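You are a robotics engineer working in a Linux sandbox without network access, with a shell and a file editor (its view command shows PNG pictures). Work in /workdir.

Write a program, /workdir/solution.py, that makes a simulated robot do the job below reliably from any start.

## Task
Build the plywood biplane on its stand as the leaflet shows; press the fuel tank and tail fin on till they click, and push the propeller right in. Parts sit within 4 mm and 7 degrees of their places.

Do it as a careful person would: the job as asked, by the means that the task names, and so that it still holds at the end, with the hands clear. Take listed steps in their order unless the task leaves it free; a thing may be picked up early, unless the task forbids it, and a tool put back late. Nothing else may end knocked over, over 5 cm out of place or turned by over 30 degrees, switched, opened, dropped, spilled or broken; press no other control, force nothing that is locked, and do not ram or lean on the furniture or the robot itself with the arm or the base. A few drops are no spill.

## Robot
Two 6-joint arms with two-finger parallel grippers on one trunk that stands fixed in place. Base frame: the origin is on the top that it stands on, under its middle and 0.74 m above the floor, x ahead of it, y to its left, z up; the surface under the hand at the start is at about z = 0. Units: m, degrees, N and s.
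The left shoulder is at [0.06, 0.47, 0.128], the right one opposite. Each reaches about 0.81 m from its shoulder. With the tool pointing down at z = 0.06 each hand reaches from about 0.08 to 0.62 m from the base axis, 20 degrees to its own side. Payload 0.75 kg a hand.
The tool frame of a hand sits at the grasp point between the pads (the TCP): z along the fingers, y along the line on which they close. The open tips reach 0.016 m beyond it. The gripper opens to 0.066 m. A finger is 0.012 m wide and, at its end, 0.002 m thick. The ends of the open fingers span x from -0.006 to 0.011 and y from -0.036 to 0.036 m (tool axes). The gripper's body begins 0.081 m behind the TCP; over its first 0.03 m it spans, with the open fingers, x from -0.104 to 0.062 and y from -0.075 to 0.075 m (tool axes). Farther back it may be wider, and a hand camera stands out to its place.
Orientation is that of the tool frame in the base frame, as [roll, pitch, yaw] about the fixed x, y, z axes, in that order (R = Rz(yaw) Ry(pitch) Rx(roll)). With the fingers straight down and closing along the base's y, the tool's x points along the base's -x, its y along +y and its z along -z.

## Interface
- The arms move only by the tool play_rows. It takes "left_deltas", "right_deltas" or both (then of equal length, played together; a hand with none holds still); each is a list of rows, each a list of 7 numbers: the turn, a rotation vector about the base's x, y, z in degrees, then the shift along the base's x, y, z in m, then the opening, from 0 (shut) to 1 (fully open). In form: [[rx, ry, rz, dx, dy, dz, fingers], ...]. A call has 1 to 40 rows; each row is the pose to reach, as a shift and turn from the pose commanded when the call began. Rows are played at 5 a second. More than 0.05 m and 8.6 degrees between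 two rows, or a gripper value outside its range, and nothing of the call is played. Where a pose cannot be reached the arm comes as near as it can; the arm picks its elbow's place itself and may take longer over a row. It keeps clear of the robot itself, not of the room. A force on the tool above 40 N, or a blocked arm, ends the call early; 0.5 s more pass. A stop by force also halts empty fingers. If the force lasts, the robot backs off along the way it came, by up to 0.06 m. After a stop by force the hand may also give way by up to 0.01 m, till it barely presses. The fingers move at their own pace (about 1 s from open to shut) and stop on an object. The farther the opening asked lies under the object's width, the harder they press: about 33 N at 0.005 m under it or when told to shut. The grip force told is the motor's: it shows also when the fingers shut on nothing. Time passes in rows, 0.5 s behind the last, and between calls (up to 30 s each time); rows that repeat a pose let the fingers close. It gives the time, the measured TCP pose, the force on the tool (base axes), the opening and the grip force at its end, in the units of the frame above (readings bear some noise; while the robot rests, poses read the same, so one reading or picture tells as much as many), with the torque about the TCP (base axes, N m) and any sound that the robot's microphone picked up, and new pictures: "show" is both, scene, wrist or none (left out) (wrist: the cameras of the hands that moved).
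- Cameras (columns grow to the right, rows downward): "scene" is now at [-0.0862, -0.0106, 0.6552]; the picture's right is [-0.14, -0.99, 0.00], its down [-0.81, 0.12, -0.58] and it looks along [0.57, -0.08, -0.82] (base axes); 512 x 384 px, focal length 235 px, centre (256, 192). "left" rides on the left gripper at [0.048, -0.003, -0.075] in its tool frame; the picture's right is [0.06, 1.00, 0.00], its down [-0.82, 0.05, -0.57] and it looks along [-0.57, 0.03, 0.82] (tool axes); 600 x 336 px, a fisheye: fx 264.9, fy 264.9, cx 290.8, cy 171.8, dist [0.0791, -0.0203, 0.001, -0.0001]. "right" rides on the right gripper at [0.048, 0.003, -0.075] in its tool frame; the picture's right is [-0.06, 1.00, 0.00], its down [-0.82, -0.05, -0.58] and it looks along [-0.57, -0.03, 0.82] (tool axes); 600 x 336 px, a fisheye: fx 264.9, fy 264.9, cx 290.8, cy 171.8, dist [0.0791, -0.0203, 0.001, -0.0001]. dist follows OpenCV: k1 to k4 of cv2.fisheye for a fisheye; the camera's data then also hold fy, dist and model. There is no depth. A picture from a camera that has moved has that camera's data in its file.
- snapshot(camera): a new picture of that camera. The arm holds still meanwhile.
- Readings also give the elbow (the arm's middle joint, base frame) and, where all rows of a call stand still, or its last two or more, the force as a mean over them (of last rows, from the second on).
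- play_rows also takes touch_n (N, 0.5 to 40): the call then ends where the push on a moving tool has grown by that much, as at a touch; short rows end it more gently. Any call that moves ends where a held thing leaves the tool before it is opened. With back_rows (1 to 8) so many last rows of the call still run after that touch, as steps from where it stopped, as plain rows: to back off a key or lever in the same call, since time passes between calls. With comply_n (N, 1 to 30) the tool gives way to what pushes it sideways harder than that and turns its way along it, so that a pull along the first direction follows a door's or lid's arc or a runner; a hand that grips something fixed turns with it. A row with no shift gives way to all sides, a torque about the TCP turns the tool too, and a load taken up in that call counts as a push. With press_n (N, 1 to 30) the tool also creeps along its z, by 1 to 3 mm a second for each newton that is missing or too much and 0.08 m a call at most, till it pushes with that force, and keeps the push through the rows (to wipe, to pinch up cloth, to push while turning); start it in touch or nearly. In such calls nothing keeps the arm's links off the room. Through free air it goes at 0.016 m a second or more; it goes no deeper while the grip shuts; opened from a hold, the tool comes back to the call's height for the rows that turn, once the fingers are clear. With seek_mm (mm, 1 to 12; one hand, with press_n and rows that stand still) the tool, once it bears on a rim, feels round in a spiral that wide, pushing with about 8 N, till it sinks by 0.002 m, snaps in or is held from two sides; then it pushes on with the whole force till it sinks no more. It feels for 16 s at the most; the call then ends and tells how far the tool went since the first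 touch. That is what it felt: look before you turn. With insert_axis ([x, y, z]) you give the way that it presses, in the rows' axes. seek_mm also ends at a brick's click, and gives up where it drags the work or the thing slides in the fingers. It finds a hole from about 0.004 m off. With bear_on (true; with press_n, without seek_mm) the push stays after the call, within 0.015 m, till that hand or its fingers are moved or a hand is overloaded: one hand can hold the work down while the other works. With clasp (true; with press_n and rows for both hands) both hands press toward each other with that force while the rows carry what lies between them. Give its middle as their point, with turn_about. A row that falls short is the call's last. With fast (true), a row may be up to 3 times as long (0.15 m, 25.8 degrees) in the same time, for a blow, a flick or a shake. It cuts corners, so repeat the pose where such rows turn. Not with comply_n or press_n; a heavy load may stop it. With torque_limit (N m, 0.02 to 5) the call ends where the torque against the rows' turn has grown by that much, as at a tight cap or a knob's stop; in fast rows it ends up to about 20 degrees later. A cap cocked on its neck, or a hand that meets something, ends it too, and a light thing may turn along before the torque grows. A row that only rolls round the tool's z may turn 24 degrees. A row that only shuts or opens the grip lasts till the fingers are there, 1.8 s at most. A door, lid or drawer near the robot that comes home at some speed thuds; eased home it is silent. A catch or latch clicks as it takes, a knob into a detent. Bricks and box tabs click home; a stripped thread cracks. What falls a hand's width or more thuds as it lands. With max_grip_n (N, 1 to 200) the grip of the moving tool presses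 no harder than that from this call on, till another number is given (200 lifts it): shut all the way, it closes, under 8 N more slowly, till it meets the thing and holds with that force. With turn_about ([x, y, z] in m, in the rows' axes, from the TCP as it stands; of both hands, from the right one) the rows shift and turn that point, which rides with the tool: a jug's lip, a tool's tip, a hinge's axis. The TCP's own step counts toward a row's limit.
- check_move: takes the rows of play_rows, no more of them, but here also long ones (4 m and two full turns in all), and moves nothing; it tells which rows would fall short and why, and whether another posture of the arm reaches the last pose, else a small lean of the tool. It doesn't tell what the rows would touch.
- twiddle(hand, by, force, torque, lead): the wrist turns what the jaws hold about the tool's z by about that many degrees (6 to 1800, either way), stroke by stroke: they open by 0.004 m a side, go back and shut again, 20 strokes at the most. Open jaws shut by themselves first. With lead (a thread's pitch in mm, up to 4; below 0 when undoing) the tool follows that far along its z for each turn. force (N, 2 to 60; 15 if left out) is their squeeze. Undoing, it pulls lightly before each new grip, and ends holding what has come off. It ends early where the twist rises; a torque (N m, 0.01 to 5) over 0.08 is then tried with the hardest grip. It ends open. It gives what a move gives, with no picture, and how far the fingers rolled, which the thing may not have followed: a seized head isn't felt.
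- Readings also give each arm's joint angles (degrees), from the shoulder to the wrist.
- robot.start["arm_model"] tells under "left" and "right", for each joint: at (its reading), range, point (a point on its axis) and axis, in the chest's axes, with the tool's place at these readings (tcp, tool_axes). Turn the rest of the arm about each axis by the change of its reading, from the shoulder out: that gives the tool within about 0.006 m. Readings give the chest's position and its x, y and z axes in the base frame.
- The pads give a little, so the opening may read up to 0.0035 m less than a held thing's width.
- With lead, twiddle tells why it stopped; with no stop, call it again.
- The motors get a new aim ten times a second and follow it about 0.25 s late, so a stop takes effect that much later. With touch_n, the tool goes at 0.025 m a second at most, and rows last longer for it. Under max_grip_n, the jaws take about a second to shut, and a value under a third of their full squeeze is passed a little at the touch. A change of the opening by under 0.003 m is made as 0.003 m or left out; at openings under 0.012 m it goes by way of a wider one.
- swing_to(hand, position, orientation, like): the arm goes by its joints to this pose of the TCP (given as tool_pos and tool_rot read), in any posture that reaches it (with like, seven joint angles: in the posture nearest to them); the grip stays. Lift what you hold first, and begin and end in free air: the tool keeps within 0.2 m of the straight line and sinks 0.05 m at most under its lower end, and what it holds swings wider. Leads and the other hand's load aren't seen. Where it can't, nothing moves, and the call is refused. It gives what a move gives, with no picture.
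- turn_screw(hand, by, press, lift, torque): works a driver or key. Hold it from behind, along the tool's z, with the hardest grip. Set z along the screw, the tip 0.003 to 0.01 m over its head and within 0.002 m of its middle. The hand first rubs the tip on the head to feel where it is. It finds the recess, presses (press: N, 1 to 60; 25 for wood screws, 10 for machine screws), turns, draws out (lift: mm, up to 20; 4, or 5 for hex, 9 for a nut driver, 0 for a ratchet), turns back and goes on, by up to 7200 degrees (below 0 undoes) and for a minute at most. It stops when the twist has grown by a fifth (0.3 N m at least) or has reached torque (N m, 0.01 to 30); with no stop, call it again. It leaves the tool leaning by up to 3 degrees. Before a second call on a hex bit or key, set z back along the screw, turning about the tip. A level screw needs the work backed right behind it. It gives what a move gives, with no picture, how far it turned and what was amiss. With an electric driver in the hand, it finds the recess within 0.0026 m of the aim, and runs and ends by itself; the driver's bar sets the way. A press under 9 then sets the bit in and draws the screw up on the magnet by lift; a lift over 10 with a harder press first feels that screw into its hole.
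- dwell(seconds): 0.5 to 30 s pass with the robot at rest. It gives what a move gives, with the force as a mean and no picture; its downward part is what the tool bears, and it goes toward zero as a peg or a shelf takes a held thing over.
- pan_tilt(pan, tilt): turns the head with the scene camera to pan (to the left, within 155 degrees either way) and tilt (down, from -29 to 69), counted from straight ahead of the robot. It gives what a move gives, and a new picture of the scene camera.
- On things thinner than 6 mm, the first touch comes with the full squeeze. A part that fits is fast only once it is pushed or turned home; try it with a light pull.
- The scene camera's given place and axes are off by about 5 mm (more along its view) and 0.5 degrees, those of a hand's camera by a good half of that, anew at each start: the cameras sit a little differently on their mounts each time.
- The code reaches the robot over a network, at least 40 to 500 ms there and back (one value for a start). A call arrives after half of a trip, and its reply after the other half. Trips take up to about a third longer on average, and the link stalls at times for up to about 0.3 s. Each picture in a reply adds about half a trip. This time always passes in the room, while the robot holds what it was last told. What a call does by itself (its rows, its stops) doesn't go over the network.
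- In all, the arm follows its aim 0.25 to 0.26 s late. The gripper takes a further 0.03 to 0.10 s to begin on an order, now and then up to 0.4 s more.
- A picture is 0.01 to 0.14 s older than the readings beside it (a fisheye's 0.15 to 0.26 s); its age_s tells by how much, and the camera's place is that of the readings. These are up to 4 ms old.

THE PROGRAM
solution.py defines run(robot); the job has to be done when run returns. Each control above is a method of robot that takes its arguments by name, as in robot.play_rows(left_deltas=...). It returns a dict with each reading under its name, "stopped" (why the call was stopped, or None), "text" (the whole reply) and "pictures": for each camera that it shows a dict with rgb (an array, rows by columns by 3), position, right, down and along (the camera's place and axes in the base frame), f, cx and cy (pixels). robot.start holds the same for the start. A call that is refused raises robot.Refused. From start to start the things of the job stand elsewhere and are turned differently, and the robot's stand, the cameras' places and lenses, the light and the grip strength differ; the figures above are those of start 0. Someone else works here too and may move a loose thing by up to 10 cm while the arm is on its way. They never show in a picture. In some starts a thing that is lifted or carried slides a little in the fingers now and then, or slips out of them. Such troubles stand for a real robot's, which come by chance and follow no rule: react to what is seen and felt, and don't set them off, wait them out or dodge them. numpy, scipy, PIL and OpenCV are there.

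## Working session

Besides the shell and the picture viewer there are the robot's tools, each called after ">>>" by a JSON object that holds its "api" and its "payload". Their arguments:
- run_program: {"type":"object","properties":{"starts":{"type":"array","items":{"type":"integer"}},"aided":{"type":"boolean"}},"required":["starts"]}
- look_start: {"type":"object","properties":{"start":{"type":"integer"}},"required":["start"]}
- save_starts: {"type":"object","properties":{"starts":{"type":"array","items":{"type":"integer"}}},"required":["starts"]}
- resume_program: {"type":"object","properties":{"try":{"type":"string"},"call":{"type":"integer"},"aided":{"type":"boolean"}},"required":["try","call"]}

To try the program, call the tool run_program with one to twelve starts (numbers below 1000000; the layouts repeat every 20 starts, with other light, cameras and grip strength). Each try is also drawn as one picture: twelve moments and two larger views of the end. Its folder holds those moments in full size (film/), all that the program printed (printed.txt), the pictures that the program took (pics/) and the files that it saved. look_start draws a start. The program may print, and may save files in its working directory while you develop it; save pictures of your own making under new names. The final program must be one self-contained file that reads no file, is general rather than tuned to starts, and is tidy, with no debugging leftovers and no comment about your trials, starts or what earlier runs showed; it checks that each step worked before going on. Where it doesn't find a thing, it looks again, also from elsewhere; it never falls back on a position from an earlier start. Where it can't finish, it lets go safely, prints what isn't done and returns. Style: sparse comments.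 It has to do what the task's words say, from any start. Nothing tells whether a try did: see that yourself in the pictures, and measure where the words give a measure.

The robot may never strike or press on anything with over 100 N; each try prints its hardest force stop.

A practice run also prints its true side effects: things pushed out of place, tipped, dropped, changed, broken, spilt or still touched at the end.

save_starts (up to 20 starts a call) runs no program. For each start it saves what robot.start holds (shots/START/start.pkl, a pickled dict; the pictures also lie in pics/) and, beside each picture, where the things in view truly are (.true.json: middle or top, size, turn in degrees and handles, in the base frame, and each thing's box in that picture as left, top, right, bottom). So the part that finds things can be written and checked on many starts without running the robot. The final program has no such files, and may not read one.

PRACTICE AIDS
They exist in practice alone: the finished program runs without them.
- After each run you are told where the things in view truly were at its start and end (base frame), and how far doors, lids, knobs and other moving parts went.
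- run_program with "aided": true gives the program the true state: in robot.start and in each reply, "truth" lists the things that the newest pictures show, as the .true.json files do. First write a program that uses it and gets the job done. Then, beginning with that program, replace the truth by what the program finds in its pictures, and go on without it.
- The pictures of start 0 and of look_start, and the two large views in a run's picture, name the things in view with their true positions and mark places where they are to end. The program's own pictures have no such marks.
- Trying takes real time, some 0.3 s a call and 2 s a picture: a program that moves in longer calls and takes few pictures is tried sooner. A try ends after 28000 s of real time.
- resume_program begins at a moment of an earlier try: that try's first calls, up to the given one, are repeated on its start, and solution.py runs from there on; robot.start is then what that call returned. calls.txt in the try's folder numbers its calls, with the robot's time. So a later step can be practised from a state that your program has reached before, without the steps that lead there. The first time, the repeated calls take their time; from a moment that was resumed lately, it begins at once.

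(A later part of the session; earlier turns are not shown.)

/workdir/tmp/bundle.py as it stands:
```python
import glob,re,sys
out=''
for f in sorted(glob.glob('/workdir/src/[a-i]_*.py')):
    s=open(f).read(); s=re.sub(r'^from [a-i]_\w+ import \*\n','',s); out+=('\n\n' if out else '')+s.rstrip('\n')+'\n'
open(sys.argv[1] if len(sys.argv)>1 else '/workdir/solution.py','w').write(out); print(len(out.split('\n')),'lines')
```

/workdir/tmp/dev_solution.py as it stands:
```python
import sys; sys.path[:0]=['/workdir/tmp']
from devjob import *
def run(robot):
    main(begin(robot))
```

```bash
cd /workdir && sed -n 290,450p src/i_job.py
```

```text
        """Slides a part along in one of these rough grips, if a hand can go that way."""
        rig, thing, T = self.rig, planner.thing, planner.thing.pose()
        for arm, grip in pinches:
            path = [shifted(nudged(T, share * way) @ grip.T, 2 * MM * Z) for share in np.linspace(0, 1, 6)]
            if strain(arm, path) < np.inf and planner.cramp(arm, path, grip.opening, MM) < np.inf:
                self.reach(arm, thing, grip, thing.pose)
                rig.fingers(arm, 0)
                rig.glide(arm, shifted(nudged(T, way) @ inv(T) @ arm.pose(), 2 * MM * Z))
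                self.release(arm)
                return True
        return False

    def rake(self, thing, axis, way):
        """Slides a part along under the fingertips, open along the axis, if a hand can go that way."""
        T, width = thing.pose(), 24 * MM
        top = np.r_[thing.centre()[:2], apply(T, thing.shape.corners)[:, 2].max()]
        arm, tool, tip = self.poking(top, [axis], width, nudged(T, way) @ inv(T))

        def target(height=0., share=0.):
            return shifted(nudged(thing.pose(), share * way) @ inv(T) @ tool, height * Z)

        if arm:
            self.approach(arm, thing, target, tip, width)
            rows = range(40)
            path = [target(0, share) for share in np.interp(rows, (7, 32), (0, 1))]
            self.rig.follow(arm, path, tip, np.outer(np.interp(rows, (0, 7, 35, 39), (0, 4, 4, 0)), -Z), 0)
            self.rig.glide(arm, target(.03, 1))
        return bool(arm)

    def pick(self, thing, to_fit=True):
        arm, grip = self.choose(thing, to_fit)
        self.take(arm, thing, grip)
        self.retreat(arm)
        self.watch(arm, thing)

    def release(self, arm):
        arm.held = None
        self.rig.fingers(arm, arm.width + 13 * MM)
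        self.rig.glide(arm, backed(arm.pose(), .04))

    def way_up(self, arm):
        """Straight up, unless something overhangs what the hand holds."""
        others, load = self.world.bodies(arm, arm.held), (arm.held.shape, arm.held.T)

        def room(way, distances=(.005, .01, .02, .03, .04)):
            return min(self.rig.room(arm, ik(arm.side, shifted(arm.pose(), d * way)), others, .002, load=load) for d in distances)

        slanted = [unit(rz(angle * DEG) @ X + rise * Z) for rise in (1, .3) for angle in range(0, 360, 45)]
        return Z if room(Z, (.018, .03, .04)) > -MM else max([Z] + slanted, key=room)

    def retreat(self, arm):
        """Draws a hand, with what it holds, back from what is near."""
        rig, thing = self.rig, arm.held
        if thing:
            aside, short, *_ = self.misfit(thing)
            way = self.goal(thing)[:3, :3] @ PARTS[thing.name].out if aside < .015 and abs(short) < .03 else self.way_up(arm)
            return rig.glide(arm, shifted(arm.pose(), .04 * way))
        if arm.opening == 0 and arm.width > 2 * MM:
            rig.fingers(arm, arm.width + 13 * MM)
        if rig.room(arm, arm.q + arm.bias, self.world.bodies(arm), .02) < .015:
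            rig.glide(arm, backed(arm.pose(), .04))

    def leave(self, thing):
        """Notes that a part is left on its joint, down which it may slide."""
        short, part = self.misfit(thing)[1], PARTS[thing.name]
        thing.attach(self.bearer(thing))
        thing.T = shifted(thing.T, -max(short, 0) / 2 * part.out * part.out[2] - min(short, 0) * part.out)
        thing.loosen(spread(.4 + Z * (1 + abs(short) / MM / 2), 1.5 + Z * 5 * (thing is self.propeller)), thing.pose() @ part.mouth)

    def put_down(self, arm):
        """Lays a held part on a free spot of the table, turned so that it can be fitted from there."""
        rig, thing, options = self.rig, arm.held, []
        others, R, planner = self.world.bodies(arm, thing), thing.pose()[:3, :3], self.foresee(thing)
        shunned = np.array([apply(self.stand.pose(), self.upper_wing.place[:3, 3]), *SHOULDER.values()])[:, :2]

        def effort(T):
            crowding = 40 * np.maximum([.18, .24, .24] - norm(shunned - apply(T, thing.shape.mid)[:2], axis=1), 0).sum()
            return strain(arm, [T @ inv(thing.T)]) + 2 * (T @ inv(thing.T))[2, 2] + crowding + 2 * norm(between(thing.pose(), T)[:3])

        def free(T, margin):
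            return (effort(T) < np.inf and gap([(thing.shape, T)], others + FIXTURES, margin) >= margin
                    and rig.room(arm, ik(arm.side, T @ inv(thing.T)), others, .002, arm.width + .013) > 0)

        def prospect(T):
            planner.start = T
            return min(planner.plan(planner.picks(False))[0], 20)

        for margin in (.04, .015):
            for up, yaw in itertools.product([*rests(thing.name), R[2]], range(0, 360, 30)) if not options else ():
                level = rz(yaw * DEG) @ upright(R @ up) @ R
                heights = thing.shape.corners @ level[2]
                risk = 100 * np.ptp(heights) + 20 * (np.ptp(heights) > .04 or all(up @ rest < .99 for rest in rests(thing.name)))
                spots = [pose(level, (x, y, 2 * MM - heights.min())) for x in np.arange(.12, .46, .055) for y in np.arange(-.33, .34, .055)]
                options += [(effort(T) + risk, T) for T in itertools.islice((T for T in sorted(spots, key=effort) if free(T, margin)), 1)]
        if not options:
            raise Trouble('no place to lay the %s down' % thing.name)
        T = min(sorted(options, key=lambda o: o[0])[:10], key=lambda o: o[0] + prospect(o[1]))[1] @ inv(thing.T)
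        rig.travel(arm, shifted(T, .03 * Z))
        rig.glide(arm, T, tail=6)
        thing.attach(None)
        thing.loosen(spread(3, 5))
        self.release(arm)

    def move_aside(self, thing):
        if thing.parent not in self.rig.arms:
            self.locate(thing)
            self.pick(thing, False)
        self.put_down(thing.parent)
        self.locate(thing)

    def make_room(self, margin):
        """Moves loose parts aside that the growing model would put out of reach if it came nearer by the margin."""
        for thing in self.parts[len(self.done) + 1:]:
            way = (thing.centre() - self.stand.centre()) * [1, 1, 0]
            if thing.found and thing.parent is None and norm(way) < .25 and not self.foresee(thing, margin * unit(way)).picks(False):
                self.venture(self.move_aside, thing)

    def fetch(self, thing):
        """Gets a part into the hand that can fit it."""
        rig = self.rig
        for _ in range(5):
            if thing.parent not in rig.arms:
                self.pick(thing)
            giver = thing.parent
            plan = self.planner(thing).plan([(0, giver, self.hold(giver))])[1]
            if not plan:
                self.move_aside(thing)
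            elif len(plan) == 1:
                return giver
            else:
                arm, grip, meeting = plan[1]
                rig.travel(giver, meeting @ inv(thing.T))
                self.watch(giver, thing)
                self.take(arm, thing, grip)
                rig.glide(giver, giver.pose(), tail=6)
                self.release(giver)
                rig.park(giver)
                self.watch(arm, thing)
        raise Trouble('no grip to fit the %s with' % thing.name)

    # ------------------------------------------------------------ building

    def seat(self, arm, thing):
        thing.attach(arm, inv(self.planner(thing).best_seating(arm, self.hold(arm))[1]))
        used = []
        for _ in range(5):
            corners = self.planner(thing).corners(arm, self.hold(arm), self.goal(thing))
            if not corners or self.askew():
                break
            fittings = [(cost + 20 * used.count(tuple(corner)), Fitting(self, arm, thing, corner)) for cost, corner in corners]
            fitting = min(fittings, key=lambda f: f[0] + max(f[1].drift() - 2.5, 0))[1]
            used.append(tuple(fitting.corner))
            if fitting.enter() and fitting.slide() or not fitting.withdraw():
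                return fitting.finish()
        raise Trouble('the %s does not go on' % thing.name)

    def poking(self, point, axes, width, move=pose()):
        """An arm, and a pose in which its fingertips, open along one of the axes, can press down on a point and move on from there."""
        options, obstacles, steps = [], self.world.bodies(self.propeller, *self.rig.arms), (pose(p=.004 * Z), pose(p=.03 * Z), shifted(move, .004 * Z))
        for arm, axis, sign, lean in itertools.product(self.rig.arms, axes, (1, -1), range(-45, 46, 15)):
            approach = turn(axis * lean * DEG) @ -Z
```

```bash
cd /workdir && export OMP_NUM_THREADS=1 && python3 tmp/bundle.py && cp solution.py tmp/bundle_060.py && timeout 500 python3 tmp/fake.py 7 2>&1 | tail -3; du -sh runs/* | sort -h | tail -3; du -sh runs; ls -d runs/05[0-9]_* | wc -l
```

```text
2463 lines
The biplane is built.
560M	runs/059_start358
561M	runs/054_start339
565M	runs/051_start304
36G	runs
54
```

```bash
cd /workdir && du -sh runs/* | awk '{split($2,a,"_"); s[a[1]]+=($1 ~ /M/ ? $1+0 : 0)} END {for (k in s) print k, s[k]}' | sort | tail -32 | tr '\n' ';'; du -sh runs/059_start358/* | sort -h | tail -8
```

```text
runs/028 7.4;runs/029 19;runs/030 8.1;runs/031 736.6;runs/032 76.3;runs/033 657;runs/034 812;runs/035 809;runs/036 776;runs/037 757;runs/038 760;runs/039 29;runs/040 864;runs/041 20;runs/042 783;runs/043 30;runs/044 9.5;runs/045 8;runs/046 803;runs/047 841;runs/048 32;runs/049 792;runs/050 373;runs/051 6051;runs/052 6.3;runs/053 106;runs/054 5817;runs/055 237;runs/056 5560;runs/057 164;runs/058 555;runs/059 6303;38M	runs/059_start358/state_4.pkl
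38M	runs/059_start358/state_5.pkl
38M	runs/059_start358/state_6.pkl
38M	runs/059_start358/state_7.pkl
38M	runs/059_start358/state_8.pkl
38M	runs/059_start358/state_9.pkl
47M	runs/059_start358/pics
106M	runs/059_start358/calls.pkl
```

>>> {"api": "run_program", "payload": {"starts": [365,366,367,368,369,370,371,372,373,374,375,376]}}

```text
start 365: the program ran to its end; ended at 1153 s after 512 calls; force stops 0; side effects: none; picture: runs/060_start365/film.png
truly, at the start (base frame, m): biplane stand middle [0.318, -0.022, 0.041], turned 159.0 degrees; undercarriage middle [0.301, -0.227, 0.04], turned -95.0 degrees; lower wing middle [0.341, 0.3, 0.028], turned -91.0 degrees; fuselage middle [0.396, -0.286, 0.051], turned 175.0 degrees; wing strut middle [0.296, -0.308, 0.036], turned -95.0 degrees; wing strut middle [0.292, -0.346, 0.036], turned -95.0 degrees; upper wing middle [0.414, 0.298, 0.028], turned -91.0 degrees; tailplane middle [0.271, 0.374, 0.028], turned -91.0 degrees; propeller middle [0.305, -0.384, 0.043], turned -5.0 degrees; fuel tank middle [0.274, 0.211, 0.023], turned -106.0 degrees; tail fin middle [0.362, 0.132, 0.006], turned -140.0 degrees; fuselage parts board middle [0.343, -0.297, 0.025], turned -95.0 degrees; wing parts board middle [0.346, 0.3, 0.013], turned -91.0 degrees; biplane leaflet middle [0.585, 0.051, 0.133], turned -86.0 degrees
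truly, at the end (base frame, m): biplane stand middle [0.316, -0.025, 0.041], turned 160.0 degrees; undercarriage middle [0.325, 0.0, 0.043], turned -20.0 degrees; lower wing middle [0.325, 0.0, 0.063], turned -19.0 degrees; fuselage middle [0.315, -0.027, 0.101], turned 160.0 degrees; wing strut middle [0.251, 0.025, 0.092], turned -19.0 degrees; wing strut middle [0.398, -0.025, 0.092], turned -19.0 degrees; upper wing middle [0.324, 0.0, 0.121], turned -19.0 degrees; tailplane middle [0.291, -0.091, 0.095], turned 160.0 degrees; propeller middle [0.342, 0.047, 0.086], turned 161.0 degrees; fuel tank middle [0.325, 0.0, 0.131], turned 160.0 degrees; tail fin middle [0.29, -0.092, 0.12], turned 160.0 degrees; fuselage parts board middle [0.339, -0.298, 0.025], turned -95.0 degrees; wing parts board middle [0.346, 0.3, 0.013], turned -91.0 degrees; biplane leaflet middle [0.585, 0.051, 0.133], turned -86.0 degrees
The biplane is built.

start 366: the program ran to its end; ended at 1061 s after 476 calls; force stops 0; side effects: none; picture: runs/060_start366/film.png
truly, at the start (base frame, m): biplane stand middle [0.301, 0.059, 0.041], turned -69.0 degrees; undercarriage middle [0.055, -0.098, 0.036], turned 94.0 degrees; lower wing middle [0.332, 0.326, 0.028], turned -94.0 degrees; fuselage middle [0.372, -0.19, 0.051], turned -164.0 degrees; wing strut middle [0.286, -0.246, 0.036], turned -74.0 degrees; wing strut middle [0.296, -0.283, 0.036], turned -74.0 degrees; upper wing middle [0.405, 0.321, 0.028], turned -94.0 degrees; tailplane middle [0.266, 0.402, 0.028], turned -94.0 degrees; propeller middle [0.321, -0.314, 0.043], turned 16.0 degrees; fuel tank middle [0.189, 0.376, 0.007], turned 151.0 degrees; tail fin middle [0.196, 0.222, 0.009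], turned -152.0 degrees; wing parts board middle [0.337, 0.325, 0.013], turned -94.0 degrees; fuselage parts board middle [0.326, -0.219, 0.025], turned -74.0 degrees; biplane leaflet middle [0.598, 0.067, 0.133], turned -95.0 degrees
truly, at the end (base frame, m): biplane stand middle [0.299, 0.051, 0.041], turned -67.0 degrees; undercarriage middle [0.275, 0.041, 0.043], turned -67.0 degrees; lower wing middle [0.275, 0.041, 0.063], turned -67.0 degrees; fuselage middle [0.301, 0.052, 0.101], turned -66.0 degrees; wing strut middle [0.306, -0.031, 0.092], turned -67.0 degrees; wing strut middle [0.244, 0.112, 0.092], turned 113.0 degrees; upper wing middle [0.275, 0.041, 0.121], turned -67.0 degrees; tailplane middle [0.364, 0.08, 0.095], turned -66.0 degrees; propeller middle [0.23, 0.021, 0.086], turned -65.0 degrees; fuel tank middle [0.275, 0.041, 0.131], turned 114.0 degrees; tail fin middle [0.365, 0.081, 0.12], turned -65.0 degrees; wing parts board middle [0.337, 0.325, 0.013], turned -94.0 degrees; fuselage parts board middle [0.325, -0.22, 0.025], turned -74.0 degrees; biplane leaflet middle [0.598, 0.067, 0.133], turned -95.0 degrees
The biplane is built.

start 367: the program ran to its end; ended at 926 s after 399 calls; force stops 0; side effects: none; picture: runs/060_start367/film.png
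truly, at the start (base frame, m): biplane stand middle [0.286, 0.019, 0.041], turned -26.0 degrees; undercarriage middle [0.305, -0.179, 0.04], turned -93.0 degrees; lower wing middle [0.333, 0.362, 0.028], turned -85.0 degrees; fuselage middle [0.402, -0.235, 0.051], turned 177.0 degrees; wing strut middle [0.303, -0.261, 0.036], turned -93.0 degrees; wing strut middle [0.3, -0.299, 0.036], turned -93.0 degrees; upper wing middle [0.406, 0.369, 0.028], turned -85.0 degrees; tailplane middle [0.256, 0.427, 0.028], turned -85.0 degrees; propeller middle [0.314, -0.336, 0.043], turned -3.0 degrees; fuel tank middle [0.191, 0.33, 0.007], turned 93.0 degrees; tail fin middle [0.155, 0.189, 0.006], turned 44.0 degrees; wing parts board middle [0.338, 0.363, 0.013], turned -85.0 degrees; fuselage parts board middle [0.349, -0.248, 0.025], turned -93.0 degrees; biplane leaflet middle [0.596, 0.088, 0.133], turned -92.0 degrees
truly, at the end (base frame, m): biplane stand middle [0.285, 0.017, 0.041], turned -26.0 degrees; undercarriage middle [0.274, -0.006, 0.043], turned -26.0 degrees; lower wing middle [0.274, -0.006, 0.063], turned -26.0 degrees; fuselage middle [0.286, 0.019, 0.101], turned -25.0 degrees; wing strut middle [0.344, -0.04, 0.092], turned -26.0 degrees; wing strut middle [0.203, 0.027, 0.092], turned -26.0 degrees; upper wing middle [0.274, -0.006, 0.121], turned -26.0 degrees; tailplane middle [0.316, 0.081, 0.095], turned -25.0 degrees; propeller middle [0.253, -0.051, 0.086], turned -24.0 degrees; fuel tank middle [0.274, -0.007, 0.131], turned -25.0 degrees; tail fin middle [0.316, 0.083, 0.12], turned -25.0 degrees; wing parts board middle [0.338, 0.363, 0.013], turned -85.0 degrees; fuselage parts board middle [0.348, -0.25, 0.025], turned -93.0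 degrees; biplane leaflet middle [0.596, 0.088, 0.133], turned -92.0 degrees
The biplane is built.

start 368: the program ran to its end; ended at 1420 s after 578 calls; force stops 0; side effects: none; picture: runs/060_start368/film.png
truly, at the start (base frame, m): biplane stand middle [0.333, -0.012, 0.041], turned -83.0 degrees; undercarriage middle [0.124, -0.224, 0.036], turned -71.0 degrees; lower wing middle [0.318, 0.302, 0.028], turned -94.0 degrees; fuselage middle [0.16, -0.117, 0.035], turned 93.0 degrees; wing strut middle [0.279, -0.296, 0.036], turned -87.0 degrees; wing strut middle [0.281, -0.334, 0.036], turned -87.0 degrees; upper wing middle [0.391, 0.297, 0.028], turned -94.0 degrees; tailplane middle [0.253, 0.38, 0.028], turned -94.0 degrees; propeller middle [0.299, -0.37, 0.043], turned 3.0 degrees; fuel tank middle [0.277, 0.158, 0.01], turned 87.0 degrees; tail fin middle [0.158, 0.111, 0.006], turned 142.0 degrees; wing parts board middle [0.323, 0.302, 0.013], turned -94.0 degrees; fuselage parts board middle [0.324, -0.278, 0.025], turned -87.0 degrees; biplane leaflet middle [0.584, -0.013, 0.133], turned -80.0 degrees
truly, at the end (base frame, m): biplane stand middle [0.332, -0.016, 0.041], turned -82.0 degrees; undercarriage middle [0.306, -0.02, 0.043], turned -82.0 degrees; lower wing middle [0.306, -0.02, 0.063], turned -82.0 degrees; fuselage middle [0.334, -0.015, 0.101], turned -81.0 degrees; wing strut middle [0.317, -0.097, 0.092], turned -82.0 degrees; wing strut middle [0.295, 0.057, 0.092], turned -82.0 degrees; upper wing middle [0.306, -0.02, 0.121], turned -82.0 degrees; tailplane middle [0.402, -0.004, 0.095], turned -80.0 degrees; propeller middle [0.257, -0.028, 0.086], turned -80.0 degrees; fuel tank middle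 [0.306, -0.02, 0.131], turned -80.0 degrees; tail fin middle [0.403, -0.004, 0.12], turned -80.0 degrees; wing parts board middle [0.323, 0.302, 0.013], turned -94.0 degrees; fuselage parts board middle [0.323, -0.278, 0.025], turned -87.0 degrees; biplane leaflet middle [0.584, -0.013, 0.133], turned -80.0 degrees
a move ended early: stopped in row 9 (left hand): the held thing left the tool; the commanded pose is now the measured one
the upper wing is not where it should be
The biplane is built.

start 369: the program ran to its end; ended at 1078 s after 510 calls; force stops 0; side effects: none; picture: runs/060_start369/film.png
truly, at the start (base frame, m): biplane stand middle [0.295, -0.093, 0.041], turned -166.0 degrees; undercarriage middle [0.28, -0.281, 0.04], turned -93.0 degrees; lower wing middle [0.274, 0.274, 0.028], turned -66.0 degrees; fuselage middle [0.377, -0.336, 0.051], turned 177.0 degrees; wing strut middle [0.278, -0.363, 0.036], turned -93.0 degrees; wing strut middle [0.276, -0.401, 0.036], turned -93.0 degrees; upper wing middle [0.34, 0.304, 0.028], turned -66.0 degrees; tailplane middle [0.179, 0.311, 0.028], turned -66.0 degrees; propeller middle [0.29, -0.438, 0.043], turned -3.0 degrees; fuel tank middle [0.359, 0.067, 0.007], turned 67.0 degrees; tail fin middle [0.242, 0.053, 0.006], turned 68.0 degrees; fuselage parts board middle [0.325, -0.349, 0.025], turned -93.0 degrees; biplane leaflet middle [0.59, -0.081, 0.133], turned -86.0 degrees; wing parts board middle [0.278, 0.276, 0.013], turned -66.0 degrees
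truly, at the end (base frame, m): biplane stand middle [0.293, -0.096, 0.041], turned -165.0 degrees; undercarriage middle [0.286, -0.07, 0.043], turned 15.0 degrees; lower wing middle [0.286, -0.071, 0.063], turned -166.0 degrees; fuselage middle [0.294, -0.098, 0.101], turned -165.0 degrees; wing strut middle [0.211, -0.09, 0.092], turned 14.0 degrees; wing strut middle [0.362, -0.051, 0.092], turned -166.0 degrees; upper wing middle [0.286, -0.07, 0.121], turned -165.0 degrees; tailplane middle [0.311, -0.164, 0.095], turned -167.0 degrees; propeller middle [0.274, -0.022, 0.086], turned -165.0 degrees; fuel tank middle [0.286, -0.07, 0.131], turned 14.0 degrees; tail fin middle [0.312, -0.166, 0.12], turned -165.0 degrees; fuselage parts board middle [0.324, -0.349, 0.025], turned -93.0 degrees; wing parts board middle [0.278, 0.276, 0.013], turned -66.0 degrees; biplane leaflet middle [0.59, -0.081, 0.133], turned -86.0 degrees
The biplane is built.

start 370: the program ran to its end; ended at 1156 s after 451 calls; force stops 0; side effects: none; picture: runs/060_start370/film.png
truly, at the start (base frame, m): biplane stand middle [0.301, -0.08, 0.041], turned -122.0 degrees; undercarriage middle [0.302, -0.284, 0.04], turned -91.0 degrees; lower wing middle [0.327, 0.207, 0.028], turned -95.0 degrees; fuselage middle [0.358, -0.539, 0.035], turned -101.0 degrees; wing strut middle [0.302, -0.366, 0.036], turned -91.0 degrees; wing strut middle [0.301, -0.404, 0.036], turned -91.0 degrees; upper wing middle [0.399, 0.201, 0.028], turned -95.0 degrees; tailplane middle [0.262, 0.285, 0.028], turned -95.0 degrees; propeller middle [0.317, -0.441, 0.043], turned -1.0 degrees; fuel tank middle [0.161, 0.301, 0.007], turned 143.0 degrees; tail fin middle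 [0.177, 0.168, 0.006], turned 131.0 degrees; fuselage parts board middle [0.348, -0.351, 0.025], turned -91.0 degrees; wing parts board middle [0.332, 0.207, 0.013], turned -95.0 degrees; biplane leaflet middle [0.576, -0.013, 0.133], turned -89.0 degrees
truly, at the end (base frame, m): biplane stand middle [0.3, -0.081, 0.041], turned -121.0 degrees; undercarriage middle [0.278, -0.068, 0.043], turned 59.0 degrees; lower wing middle [0.278, -0.068, 0.063], turned -122.0 degrees; fuselage middle [0.302, -0.083, 0.101], turned -122.0 degrees; wing strut middle [0.237, -0.135, 0.092], turned 59.0 degrees; wing strut middle [0.319, -0.002, 0.092], turned -122.0 degrees; upper wing middle [0.278, -0.068, 0.121], turned -121.0 degrees; tailplane middle [0.36, -0.119, 0.095], turned -122.0 degrees; propeller middle [0.236, -0.042, 0.086], turned -122.0 degrees; fuel tank middle [0.278, -0.068, 0.131], turned -122.0 degrees; tail fin middle [0.361, -0.12, 0.12], turned -122.0 degrees; fuselage parts board middle [0.347, -0.352, 0.025], turned -91.0 degrees; wing parts board middle [0.332, 0.207, 0.013], turned -95.0 degrees; biplane leaflet middle [0.576, -0.013, 0.133], turned -89.0 degrees
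a move ended early: stopped in row 8 (right hand): the held thing left the tool; the commanded pose is now the measured one
The biplane is built.

start 371: the program ran to its end; ended at 917 s after 415 calls; force stops 0; side effects: none; picture: runs/060_start371/film.png
truly, at the start (base frame, m): biplane stand middle [0.25, -0.059, 0.041], turned 41.0 degrees; undercarriage middle [0.237, -0.274, 0.04], turned -89.0 degrees; lower wing middle [0.278, 0.279, 0.028], turned -89.0 degrees; fuselage middle [0.122, -0.28, 0.035], turned -22.0 degrees; wing strut middle [0.241, -0.356, 0.036], turned -89.0 degrees; wing strut middle [0.241, -0.394, 0.036], turned -89.0 degrees; upper wing middle [0.351, 0.28, 0.028], turned -89.0 degrees; tailplane middle [0.206, 0.35, 0.028], turned -89.0 degrees; propeller middle [0.258, -0.43, 0.043], turned 1.0 degrees; fuel tank middle [0.11, 0.3, 0.007], turned -13.0 degrees; tail fin middle [0.133, 0.154, 0.006], turned -50.0 degrees; biplane leaflet middle [0.52, -0.042, 0.133], turned -86.0 degrees; fuselage parts board middle [0.286, -0.339, 0.025], turned -89.0 degrees; wing parts board middle [0.283, 0.279, 0.013], turned -89.0 degrees
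truly, at the end (base frame, m): biplane stand middle [0.249, -0.06, 0.041], turned 41.0 degrees; undercarriage middle [0.266, -0.08, 0.043], turned 41.0 degrees; lower wing middle [0.266, -0.08, 0.063], turned 42.0 degrees; fuselage middle [0.248, -0.059, 0.101], turned 41.0 degrees; wing strut middle [0.324, -0.028, 0.092], turned 42.0 degrees; wing strut middle [0.208, -0.132, 0.092], turned -138.0 degrees; upper wing middle [0.266, -0.08, 0.121], turned 42.0 degrees; tailplane middle [0.202, -0.007, 0.095], turned 41.0 degrees; propeller middle [0.299, -0.118, 0.086], turned 42.0 degrees; fuel tank middle [0.266, -0.08, 0.131], turned -139.0 degrees; tail fin middle [0.202, -0.006, 0.12], turned 41.0 degrees; wing parts board middle [0.283, 0.279, 0.013], turned -89.0 degrees; fuselage parts board middle [0.285, -0.34, 0.025], turned -89.0 degrees; biplane leaflet middle [0.52, -0.042, 0.133], turned -86.0 degrees
the tank is not where it should be
The biplane is built.

start 372: the program ran to its end; ended at 1004 s after 463 calls; force stops 0; side effects: none; picture: runs/060_start372/film.png
truly, at the start (base frame, m): biplane stand middle [0.292, 0.022, 0.041], turned 15.0 degrees; undercarriage middle [0.288, -0.18, 0.04], turned -87.0 degrees; lower wing middle [0.336, 0.332, 0.028], turned -92.0 degrees; fuselage middle [0.391, -0.225, 0.051], turned -177.0 degrees; wing strut middle [0.295, -0.262, 0.036], turned -87.0 degrees; wing strut middle [0.297, -0.3, 0.036], turned -87.0 degrees; upper wing middle [0.409, 0.33, 0.028], turned -92.0 degrees; tailplane middle [0.267, 0.406, 0.028], turned -92.0 degrees; propeller middle [0.315, -0.336, 0.043], turned 3.0 degrees; fuel tank middle [0.197, 0.368, 0.007], turned -17.0 degrees;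 tail fin middle [0.231, 0.185, 0.006], turned 16.0 degrees; wing parts board middle [0.341, 0.332, 0.013], turned -92.0 degrees; fuselage parts board middle [0.34, -0.244, 0.025], turned -87.0 degrees; biplane leaflet middle [0.591, 0.094, 0.133], turned -96.0 degrees
truly, at the end (base frame, m): biplane stand middle [0.292, 0.022, 0.041], turned 15.0 degrees; undercarriage middle [0.299, -0.003, 0.043], turned 15.0 degrees; lower wing middle [0.299, -0.004, 0.063], turned 15.0 degrees; fuselage middle [0.291, 0.024, 0.101], turned 16.0 degrees; wing strut middle [0.374, 0.017, 0.092], turned 15.0 degrees; wing strut middle [0.223, -0.024, 0.092], turned -165.0 degrees; upper wing middle [0.298, -0.003, 0.121], turned 15.0 degrees; tailplane middle [0.272, 0.09, 0.095], turned 15.0 degrees; propeller middle [0.312, -0.052, 0.086], turned 15.0 degrees; fuel tank middle [0.298, -0.003, 0.131], turned -165.0 degrees; tail fin middle [0.272, 0.092, 0.12], turned 16.0 degrees; wing parts board middle [0.341, 0.332, 0.013], turned -92.0 degrees; fuselage parts board middle [0.339, -0.245, 0.025], turned -87.0 degrees; biplane leaflet middle [0.591, 0.094, 0.133], turned -96.0 degrees
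a move ended early: stopped in row 22 (left hand): the held thing left the tool; the commanded pose is now the measured one
The biplane is built.

start 373: the program ran to its end; ended at 1211 s after 478 calls; force stops 0; side effects: none; picture: runs/060_start373/film.png
truly, at the start (base frame, m): biplane stand middle [0.297, -0.028, 0.041], turned 56.0 degrees; undercarriage middle [0.091, -0.233, 0.036], turned -2.0 degrees; lower wing middle [0.275, 0.259, 0.028], turned -84.0 degrees; fuselage middle [0.295, -0.169, 0.035], turned 88.0 degrees; wing strut middle [0.258, -0.365, 0.036], turned -85.0 degrees; wing strut middle [0.262, -0.403, 0.036], turned -85.0 degrees; upper wing middle [0.347, 0.266, 0.028], turned -84.0 degrees; tailplane middle [0.197, 0.323, 0.028], turned -84.0 degrees; propeller middle [0.281, -0.438, 0.043], turned 5.0 degrees; fuel tank middle [0.131, 0.131, 0.007], turned -84.0 degrees; tail fin middle [0.276, 0.114, 0.006], turned 35.0 degrees; fuselage parts board middle [0.303, -0.345, 0.025], turned -85.0 degrees; biplane leaflet middle [0.562, -0.054, 0.133], turned -92.0 degrees; wing parts board middle [0.28, 0.259, 0.013], turned -84.0 degrees
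truly, at the end (base frame, m): biplane stand middle [0.297, -0.028, 0.041], turned 56.0 degrees; undercarriage middle [0.319, -0.042, 0.043], turned 56.0 degrees; lower wing middle [0.319, -0.042, 0.063], turned -124.0 degrees; fuselage middle [0.295, -0.027, 0.101], turned 57.0 degrees; wing strut middle [0.362, 0.022, 0.092], turned -124.0 degrees; wing strut middle [0.276, -0.107, 0.092], turned -124.0 degrees; upper wing middle [0.319, -0.042, 0.121], turned -124.0 degrees; tailplane middle [0.238, 0.011, 0.095], turned 56.0 degrees; propeller middle [0.361, -0.07, 0.086], turned 57.0 degrees; fuel tank middle [0.319, -0.042, 0.131], turned -124.0 degrees; tail fin middle [0.237, 0.012, 0.12], turned 57.0 degrees; fuselage parts board middle [0.302, -0.345, 0.025], turned -85.0 degrees; wing parts board middle [0.28, 0.259, 0.013], turned -84.0 degrees; biplane leaflet middle [0.562, -0.054, 0.133], turned -92.0 degrees
the strut has turned in the fingers
The biplane is built.

start 374: the program ran to its end; ended at 875 s after 434 calls; force stops 0; side effects: none; picture: runs/060_start374/film.png
truly, at the start (base frame, m): biplane stand middle [0.344, 0.059, 0.041], turned 41.0 degrees; undercarriage middle [0.303, -0.154, 0.04], turned -91.0 degrees; lower wing middle [0.339, 0.333, 0.028], turned -82.0 degrees; fuselage middle [0.402, -0.206, 0.051], turned 179.0 degrees; wing strut middle [0.304, -0.236, 0.036], turned -91.0 degrees; wing strut middle [0.303, -0.274, 0.036], turned -91.0 degrees; upper wing middle [0.411, 0.343, 0.028], turned -82.0 degrees; tailplane middle [0.258, 0.394, 0.028], turned -82.0 degrees; propeller middle [0.319, -0.311, 0.043], turned -1.0 degrees; fuel tank middle [0.178, 0.278, 0.007], turned 64.0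 degrees; tail fin middle [0.175, 0.191, 0.006], turned 135.0 degrees; fuselage parts board middle [0.35, -0.221, 0.025], turned -91.0 degrees; wing parts board middle [0.343, 0.333, 0.013], turned -82.0 degrees; biplane leaflet middle [0.596, 0.09, 0.133], turned -83.0 degrees
truly, at the end (base frame, m): biplane stand middle [0.341, 0.052, 0.041], turned 39.0 degrees; undercarriage middle [0.357, 0.032, 0.043], turned -141.0 degrees; lower wing middle [0.357, 0.032, 0.063], turned -140.0 degrees; fuselage middle [0.338, 0.053, 0.101], turned 41.0 degrees; wing strut middle [0.417, 0.082, 0.092], turned 40.0 degrees; wing strut middle [0.297, -0.018, 0.092], turned -140.0 degrees; upper wing middle [0.357, 0.032, 0.121], turned -140.0 degrees; tailplane middle [0.294, 0.105, 0.095], turned 40.0 degrees; propeller middle [0.39, -0.006, 0.086], turned 42.0 degrees; fuel tank middle [0.357, 0.032, 0.131], turned 40.0 degrees; tail fin middle [0.293, 0.106, 0.12], turned 42.0 degrees; wing parts board middle [0.343, 0.333, 0.013], turned -82.0 degrees; fuselage parts board middle [0.348, -0.223, 0.025], turned -91.0 degrees; biplane leaflet middle [0.596, 0.09, 0.133], turned -83.0 degrees
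The biplane is built.

start 375: the program ran to its end; ended at 1146 s after 479 calls; force stops 0; side effects: none; picture: runs/060_start375/film.png
truly, at the start (base frame, m): biplane stand middle [0.286, -0.029, 0.041], turned -94.0 degrees; undercarriage middle [0.248, -0.239, 0.04], turned -98.0 degrees; lower wing middle [0.264, 0.243, 0.028], turned -85.0 degrees; fuselage middle [0.34, -0.304, 0.051], turned 172.0 degrees; wing strut middle [0.239, -0.321, 0.036], turned -98.0 degrees; wing strut middle [0.233, -0.358, 0.036], turned -98.0 degrees; upper wing middle [0.336, 0.249, 0.028], turned -85.0 degrees; tailplane middle [0.186, 0.307, 0.028], turned -85.0 degrees; propeller middle [0.244, -0.397, 0.043], turned -8.0 degrees; fuel tank middle [0.159, 0.171, 0.018], turned 98.0 degrees; tail fin middle [0.261, 0.086, 0.006], turned -31.0 degrees; wing parts board middle [0.269, 0.243, 0.013], turned -85.0 degrees; biplane leaflet middle [0.539, 0.001, 0.133], turned -96.0 degrees; fuselage parts board middle [0.286, -0.311, 0.025], turned -98.0 degrees
truly, at the end (base frame, m): biplane stand middle [0.286, -0.031, 0.041], turned -93.0 degrees; undercarriage middle [0.26, -0.03, 0.043], turned -93.0 degrees; lower wing middle [0.26, -0.03, 0.063], turned -94.0 degrees; fuselage middle [0.288, -0.032, 0.101], turned -93.0 degrees; wing strut middle [0.255, -0.108, 0.092], turned -94.0 degrees; wing strut middle [0.265, 0.047, 0.092], turned -94.0 degrees; upper wing middle [0.26, -0.03, 0.121], turned -94.0 degrees; tailplane middle [0.356, -0.036, 0.095], turned -94.0 degrees; propeller middle [0.21, -0.027, 0.086], turned -94.0 degrees; fuel tank middle [0.26, -0.03, 0.131], turned -93.0 degrees; tail fin middle [0.358, -0.036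, 0.12], turned -94.0 degrees; fuselage parts board middle [0.285, -0.312, 0.025], turned -98.0 degrees; wing parts board middle [0.269, 0.243, 0.013], turned -85.0 degrees; biplane leaflet middle [0.539, 0.001, 0.133], turned -96.0 degrees
The biplane is built.

start 376: the program ran to its end; ended at 1202 s after 521 calls; force stops 0; side effects: none; picture: runs/060_start376/film.png
truly, at the start (base frame, m): biplane stand middle [0.324, 0.061, 0.041], turned -117.0 degrees; undercarriage middle [0.277, -0.122, 0.04], turned -94.0 degrees; lower wing middle [0.297, 0.391, 0.028], turned -79.0 degrees; fuselage middle [0.373, -0.179, 0.051], turned 176.0 degrees; wing strut middle [0.273, -0.204, 0.036], turned -94.0 degrees; wing strut middle [0.271, -0.242, 0.036], turned -94.0 degrees; upper wing middle [0.369, 0.405, 0.028], turned -79.0 degrees; tailplane middle [0.214, 0.448, 0.028], turned -79.0 degrees; propeller middle [0.284, -0.279, 0.043], turned -4.0 degrees; fuel tank middle [0.232, 0.356, 0.023], turned 11.0 degrees; tail fin middle [0.283, 0.232, 0.006], turned -81.0 degrees; fuselage parts board middle [0.32, -0.191, 0.025], turned -94.0 degrees; biplane leaflet middle [0.602, 0.09, 0.133], turned -88.0 degrees; wing parts board middle [0.302, 0.392, 0.013], turned -79.0 degrees
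truly, at the end (base frame, m): biplane stand middle [0.322, 0.057, 0.041], turned -116.0 degrees; undercarriage middle [0.298, 0.069, 0.043], turned -116.0 degrees; lower wing middle [0.298, 0.069, 0.063], turned -116.0 degrees; fuselage middle [0.324, 0.056, 0.101], turned -117.0 degrees; wing strut middle [0.264, -0.002, 0.092], turned 64.0 degrees; wing strut middle [0.332, 0.139, 0.092], turned -116.0 degrees; upper wing middle [0.298, 0.069, 0.121], turned -116.0 degrees; tailplane middle [0.385, 0.024, 0.095], turned -117.0 degrees; propeller middle [0.254, 0.091, 0.086], turned -117.0 degrees; fuel tank middle [0.298, 0.069, 0.131], turned 63.0 degrees; tail fin middle [0.386, 0.024, 0.12], turned -117.0 degrees; wing parts board middle [0.302, 0.392, 0.013], turned -79.0 degrees; fuselage parts board middle [0.318, -0.19, 0.025], turned -93.0 degrees; biplane leaflet middle [0.602, 0.09, 0.133], turned -88.0 degrees
the lower wing is not where it should be
The biplane is built.
```

View /workdir/runs/060_start368/film.png

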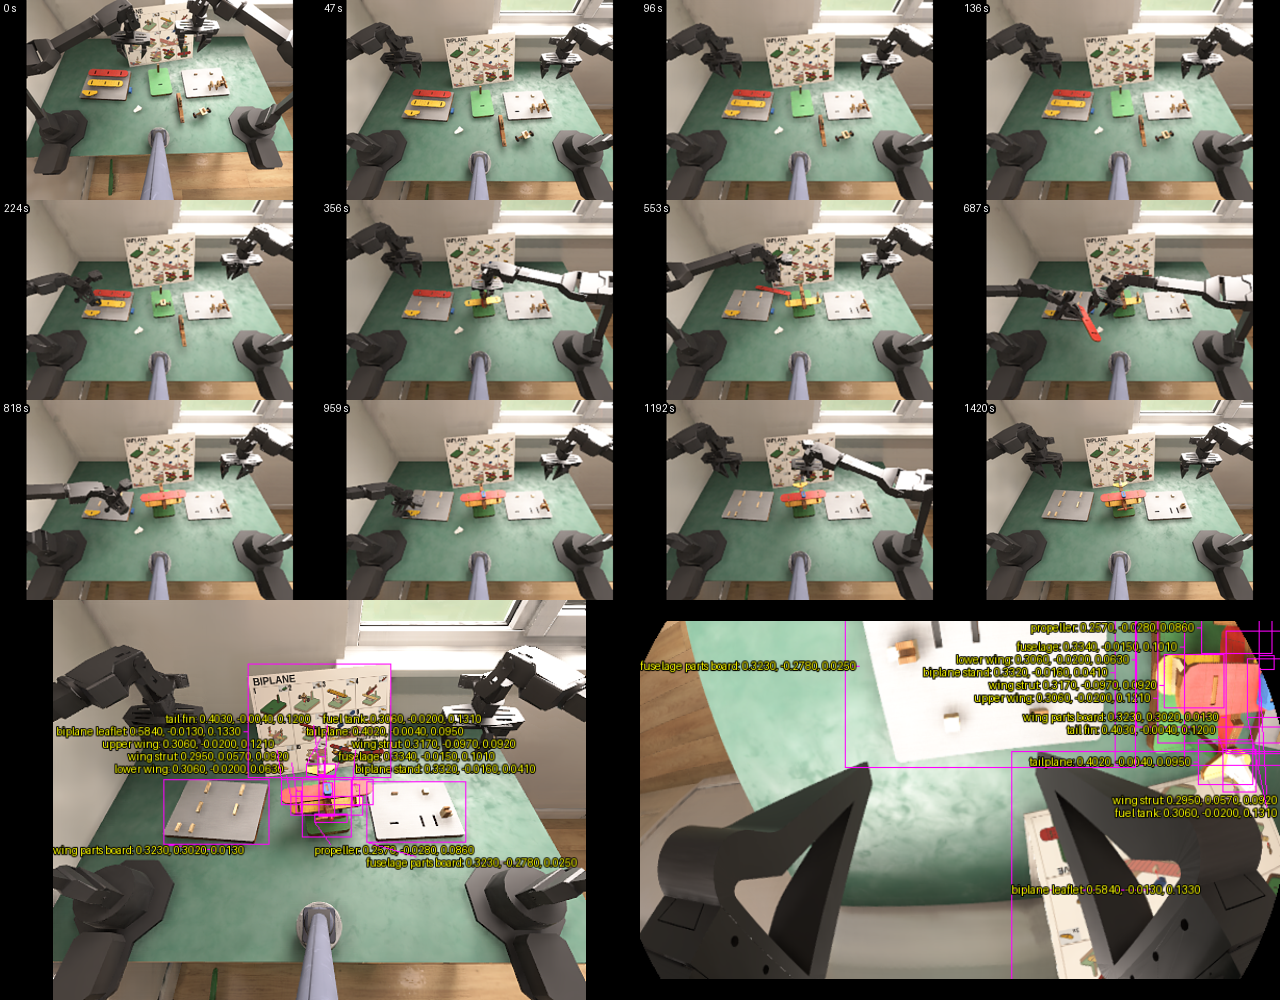

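```bash
cd /workdir; for r in 368 370 372; do echo == $r; grep -n -i -B1 -A2 "left the tool\|thud" runs/060_start$r/calls.txt | cut -c1-220 | head -12; done; head -5 runs/060_start368/calls.txt | cut -c1-250; rm -f runs/051_*/state_*.pkl runs/054_*/state_*.pkl runs/056_*/state_*.pkl; df -h . | tail -1
```

```text
== 368
== 370
== 372
1 3.2 s swing_to
2 3.5 s snapshot
3 5.8 s play_rows
4 6.1 s snapshot
5 8.3 s play_rows
/dev/vda        252G   30G   52G  37% /
```

```bash
cd /workdir && cp tmp/dev_solution.py solution.py && cat > tmp/events.sh <<'EOF'
for r in runs/$1_*; do echo "== ${r: -3}: $(grep -E 'TROUBLE| > |!!' $r/log.txt | grep -v 'heard: snap$' | awk '$1>45' | grep -v 'recover\|look_over\|TROUBLE a move' | sed -E 's/^([0-9]+) [0-9]+ +/\1 /' | cut -c1-52 | head -14 | tr '\n' '|')"; done
EOF
echo ok
```

```text
ok
```

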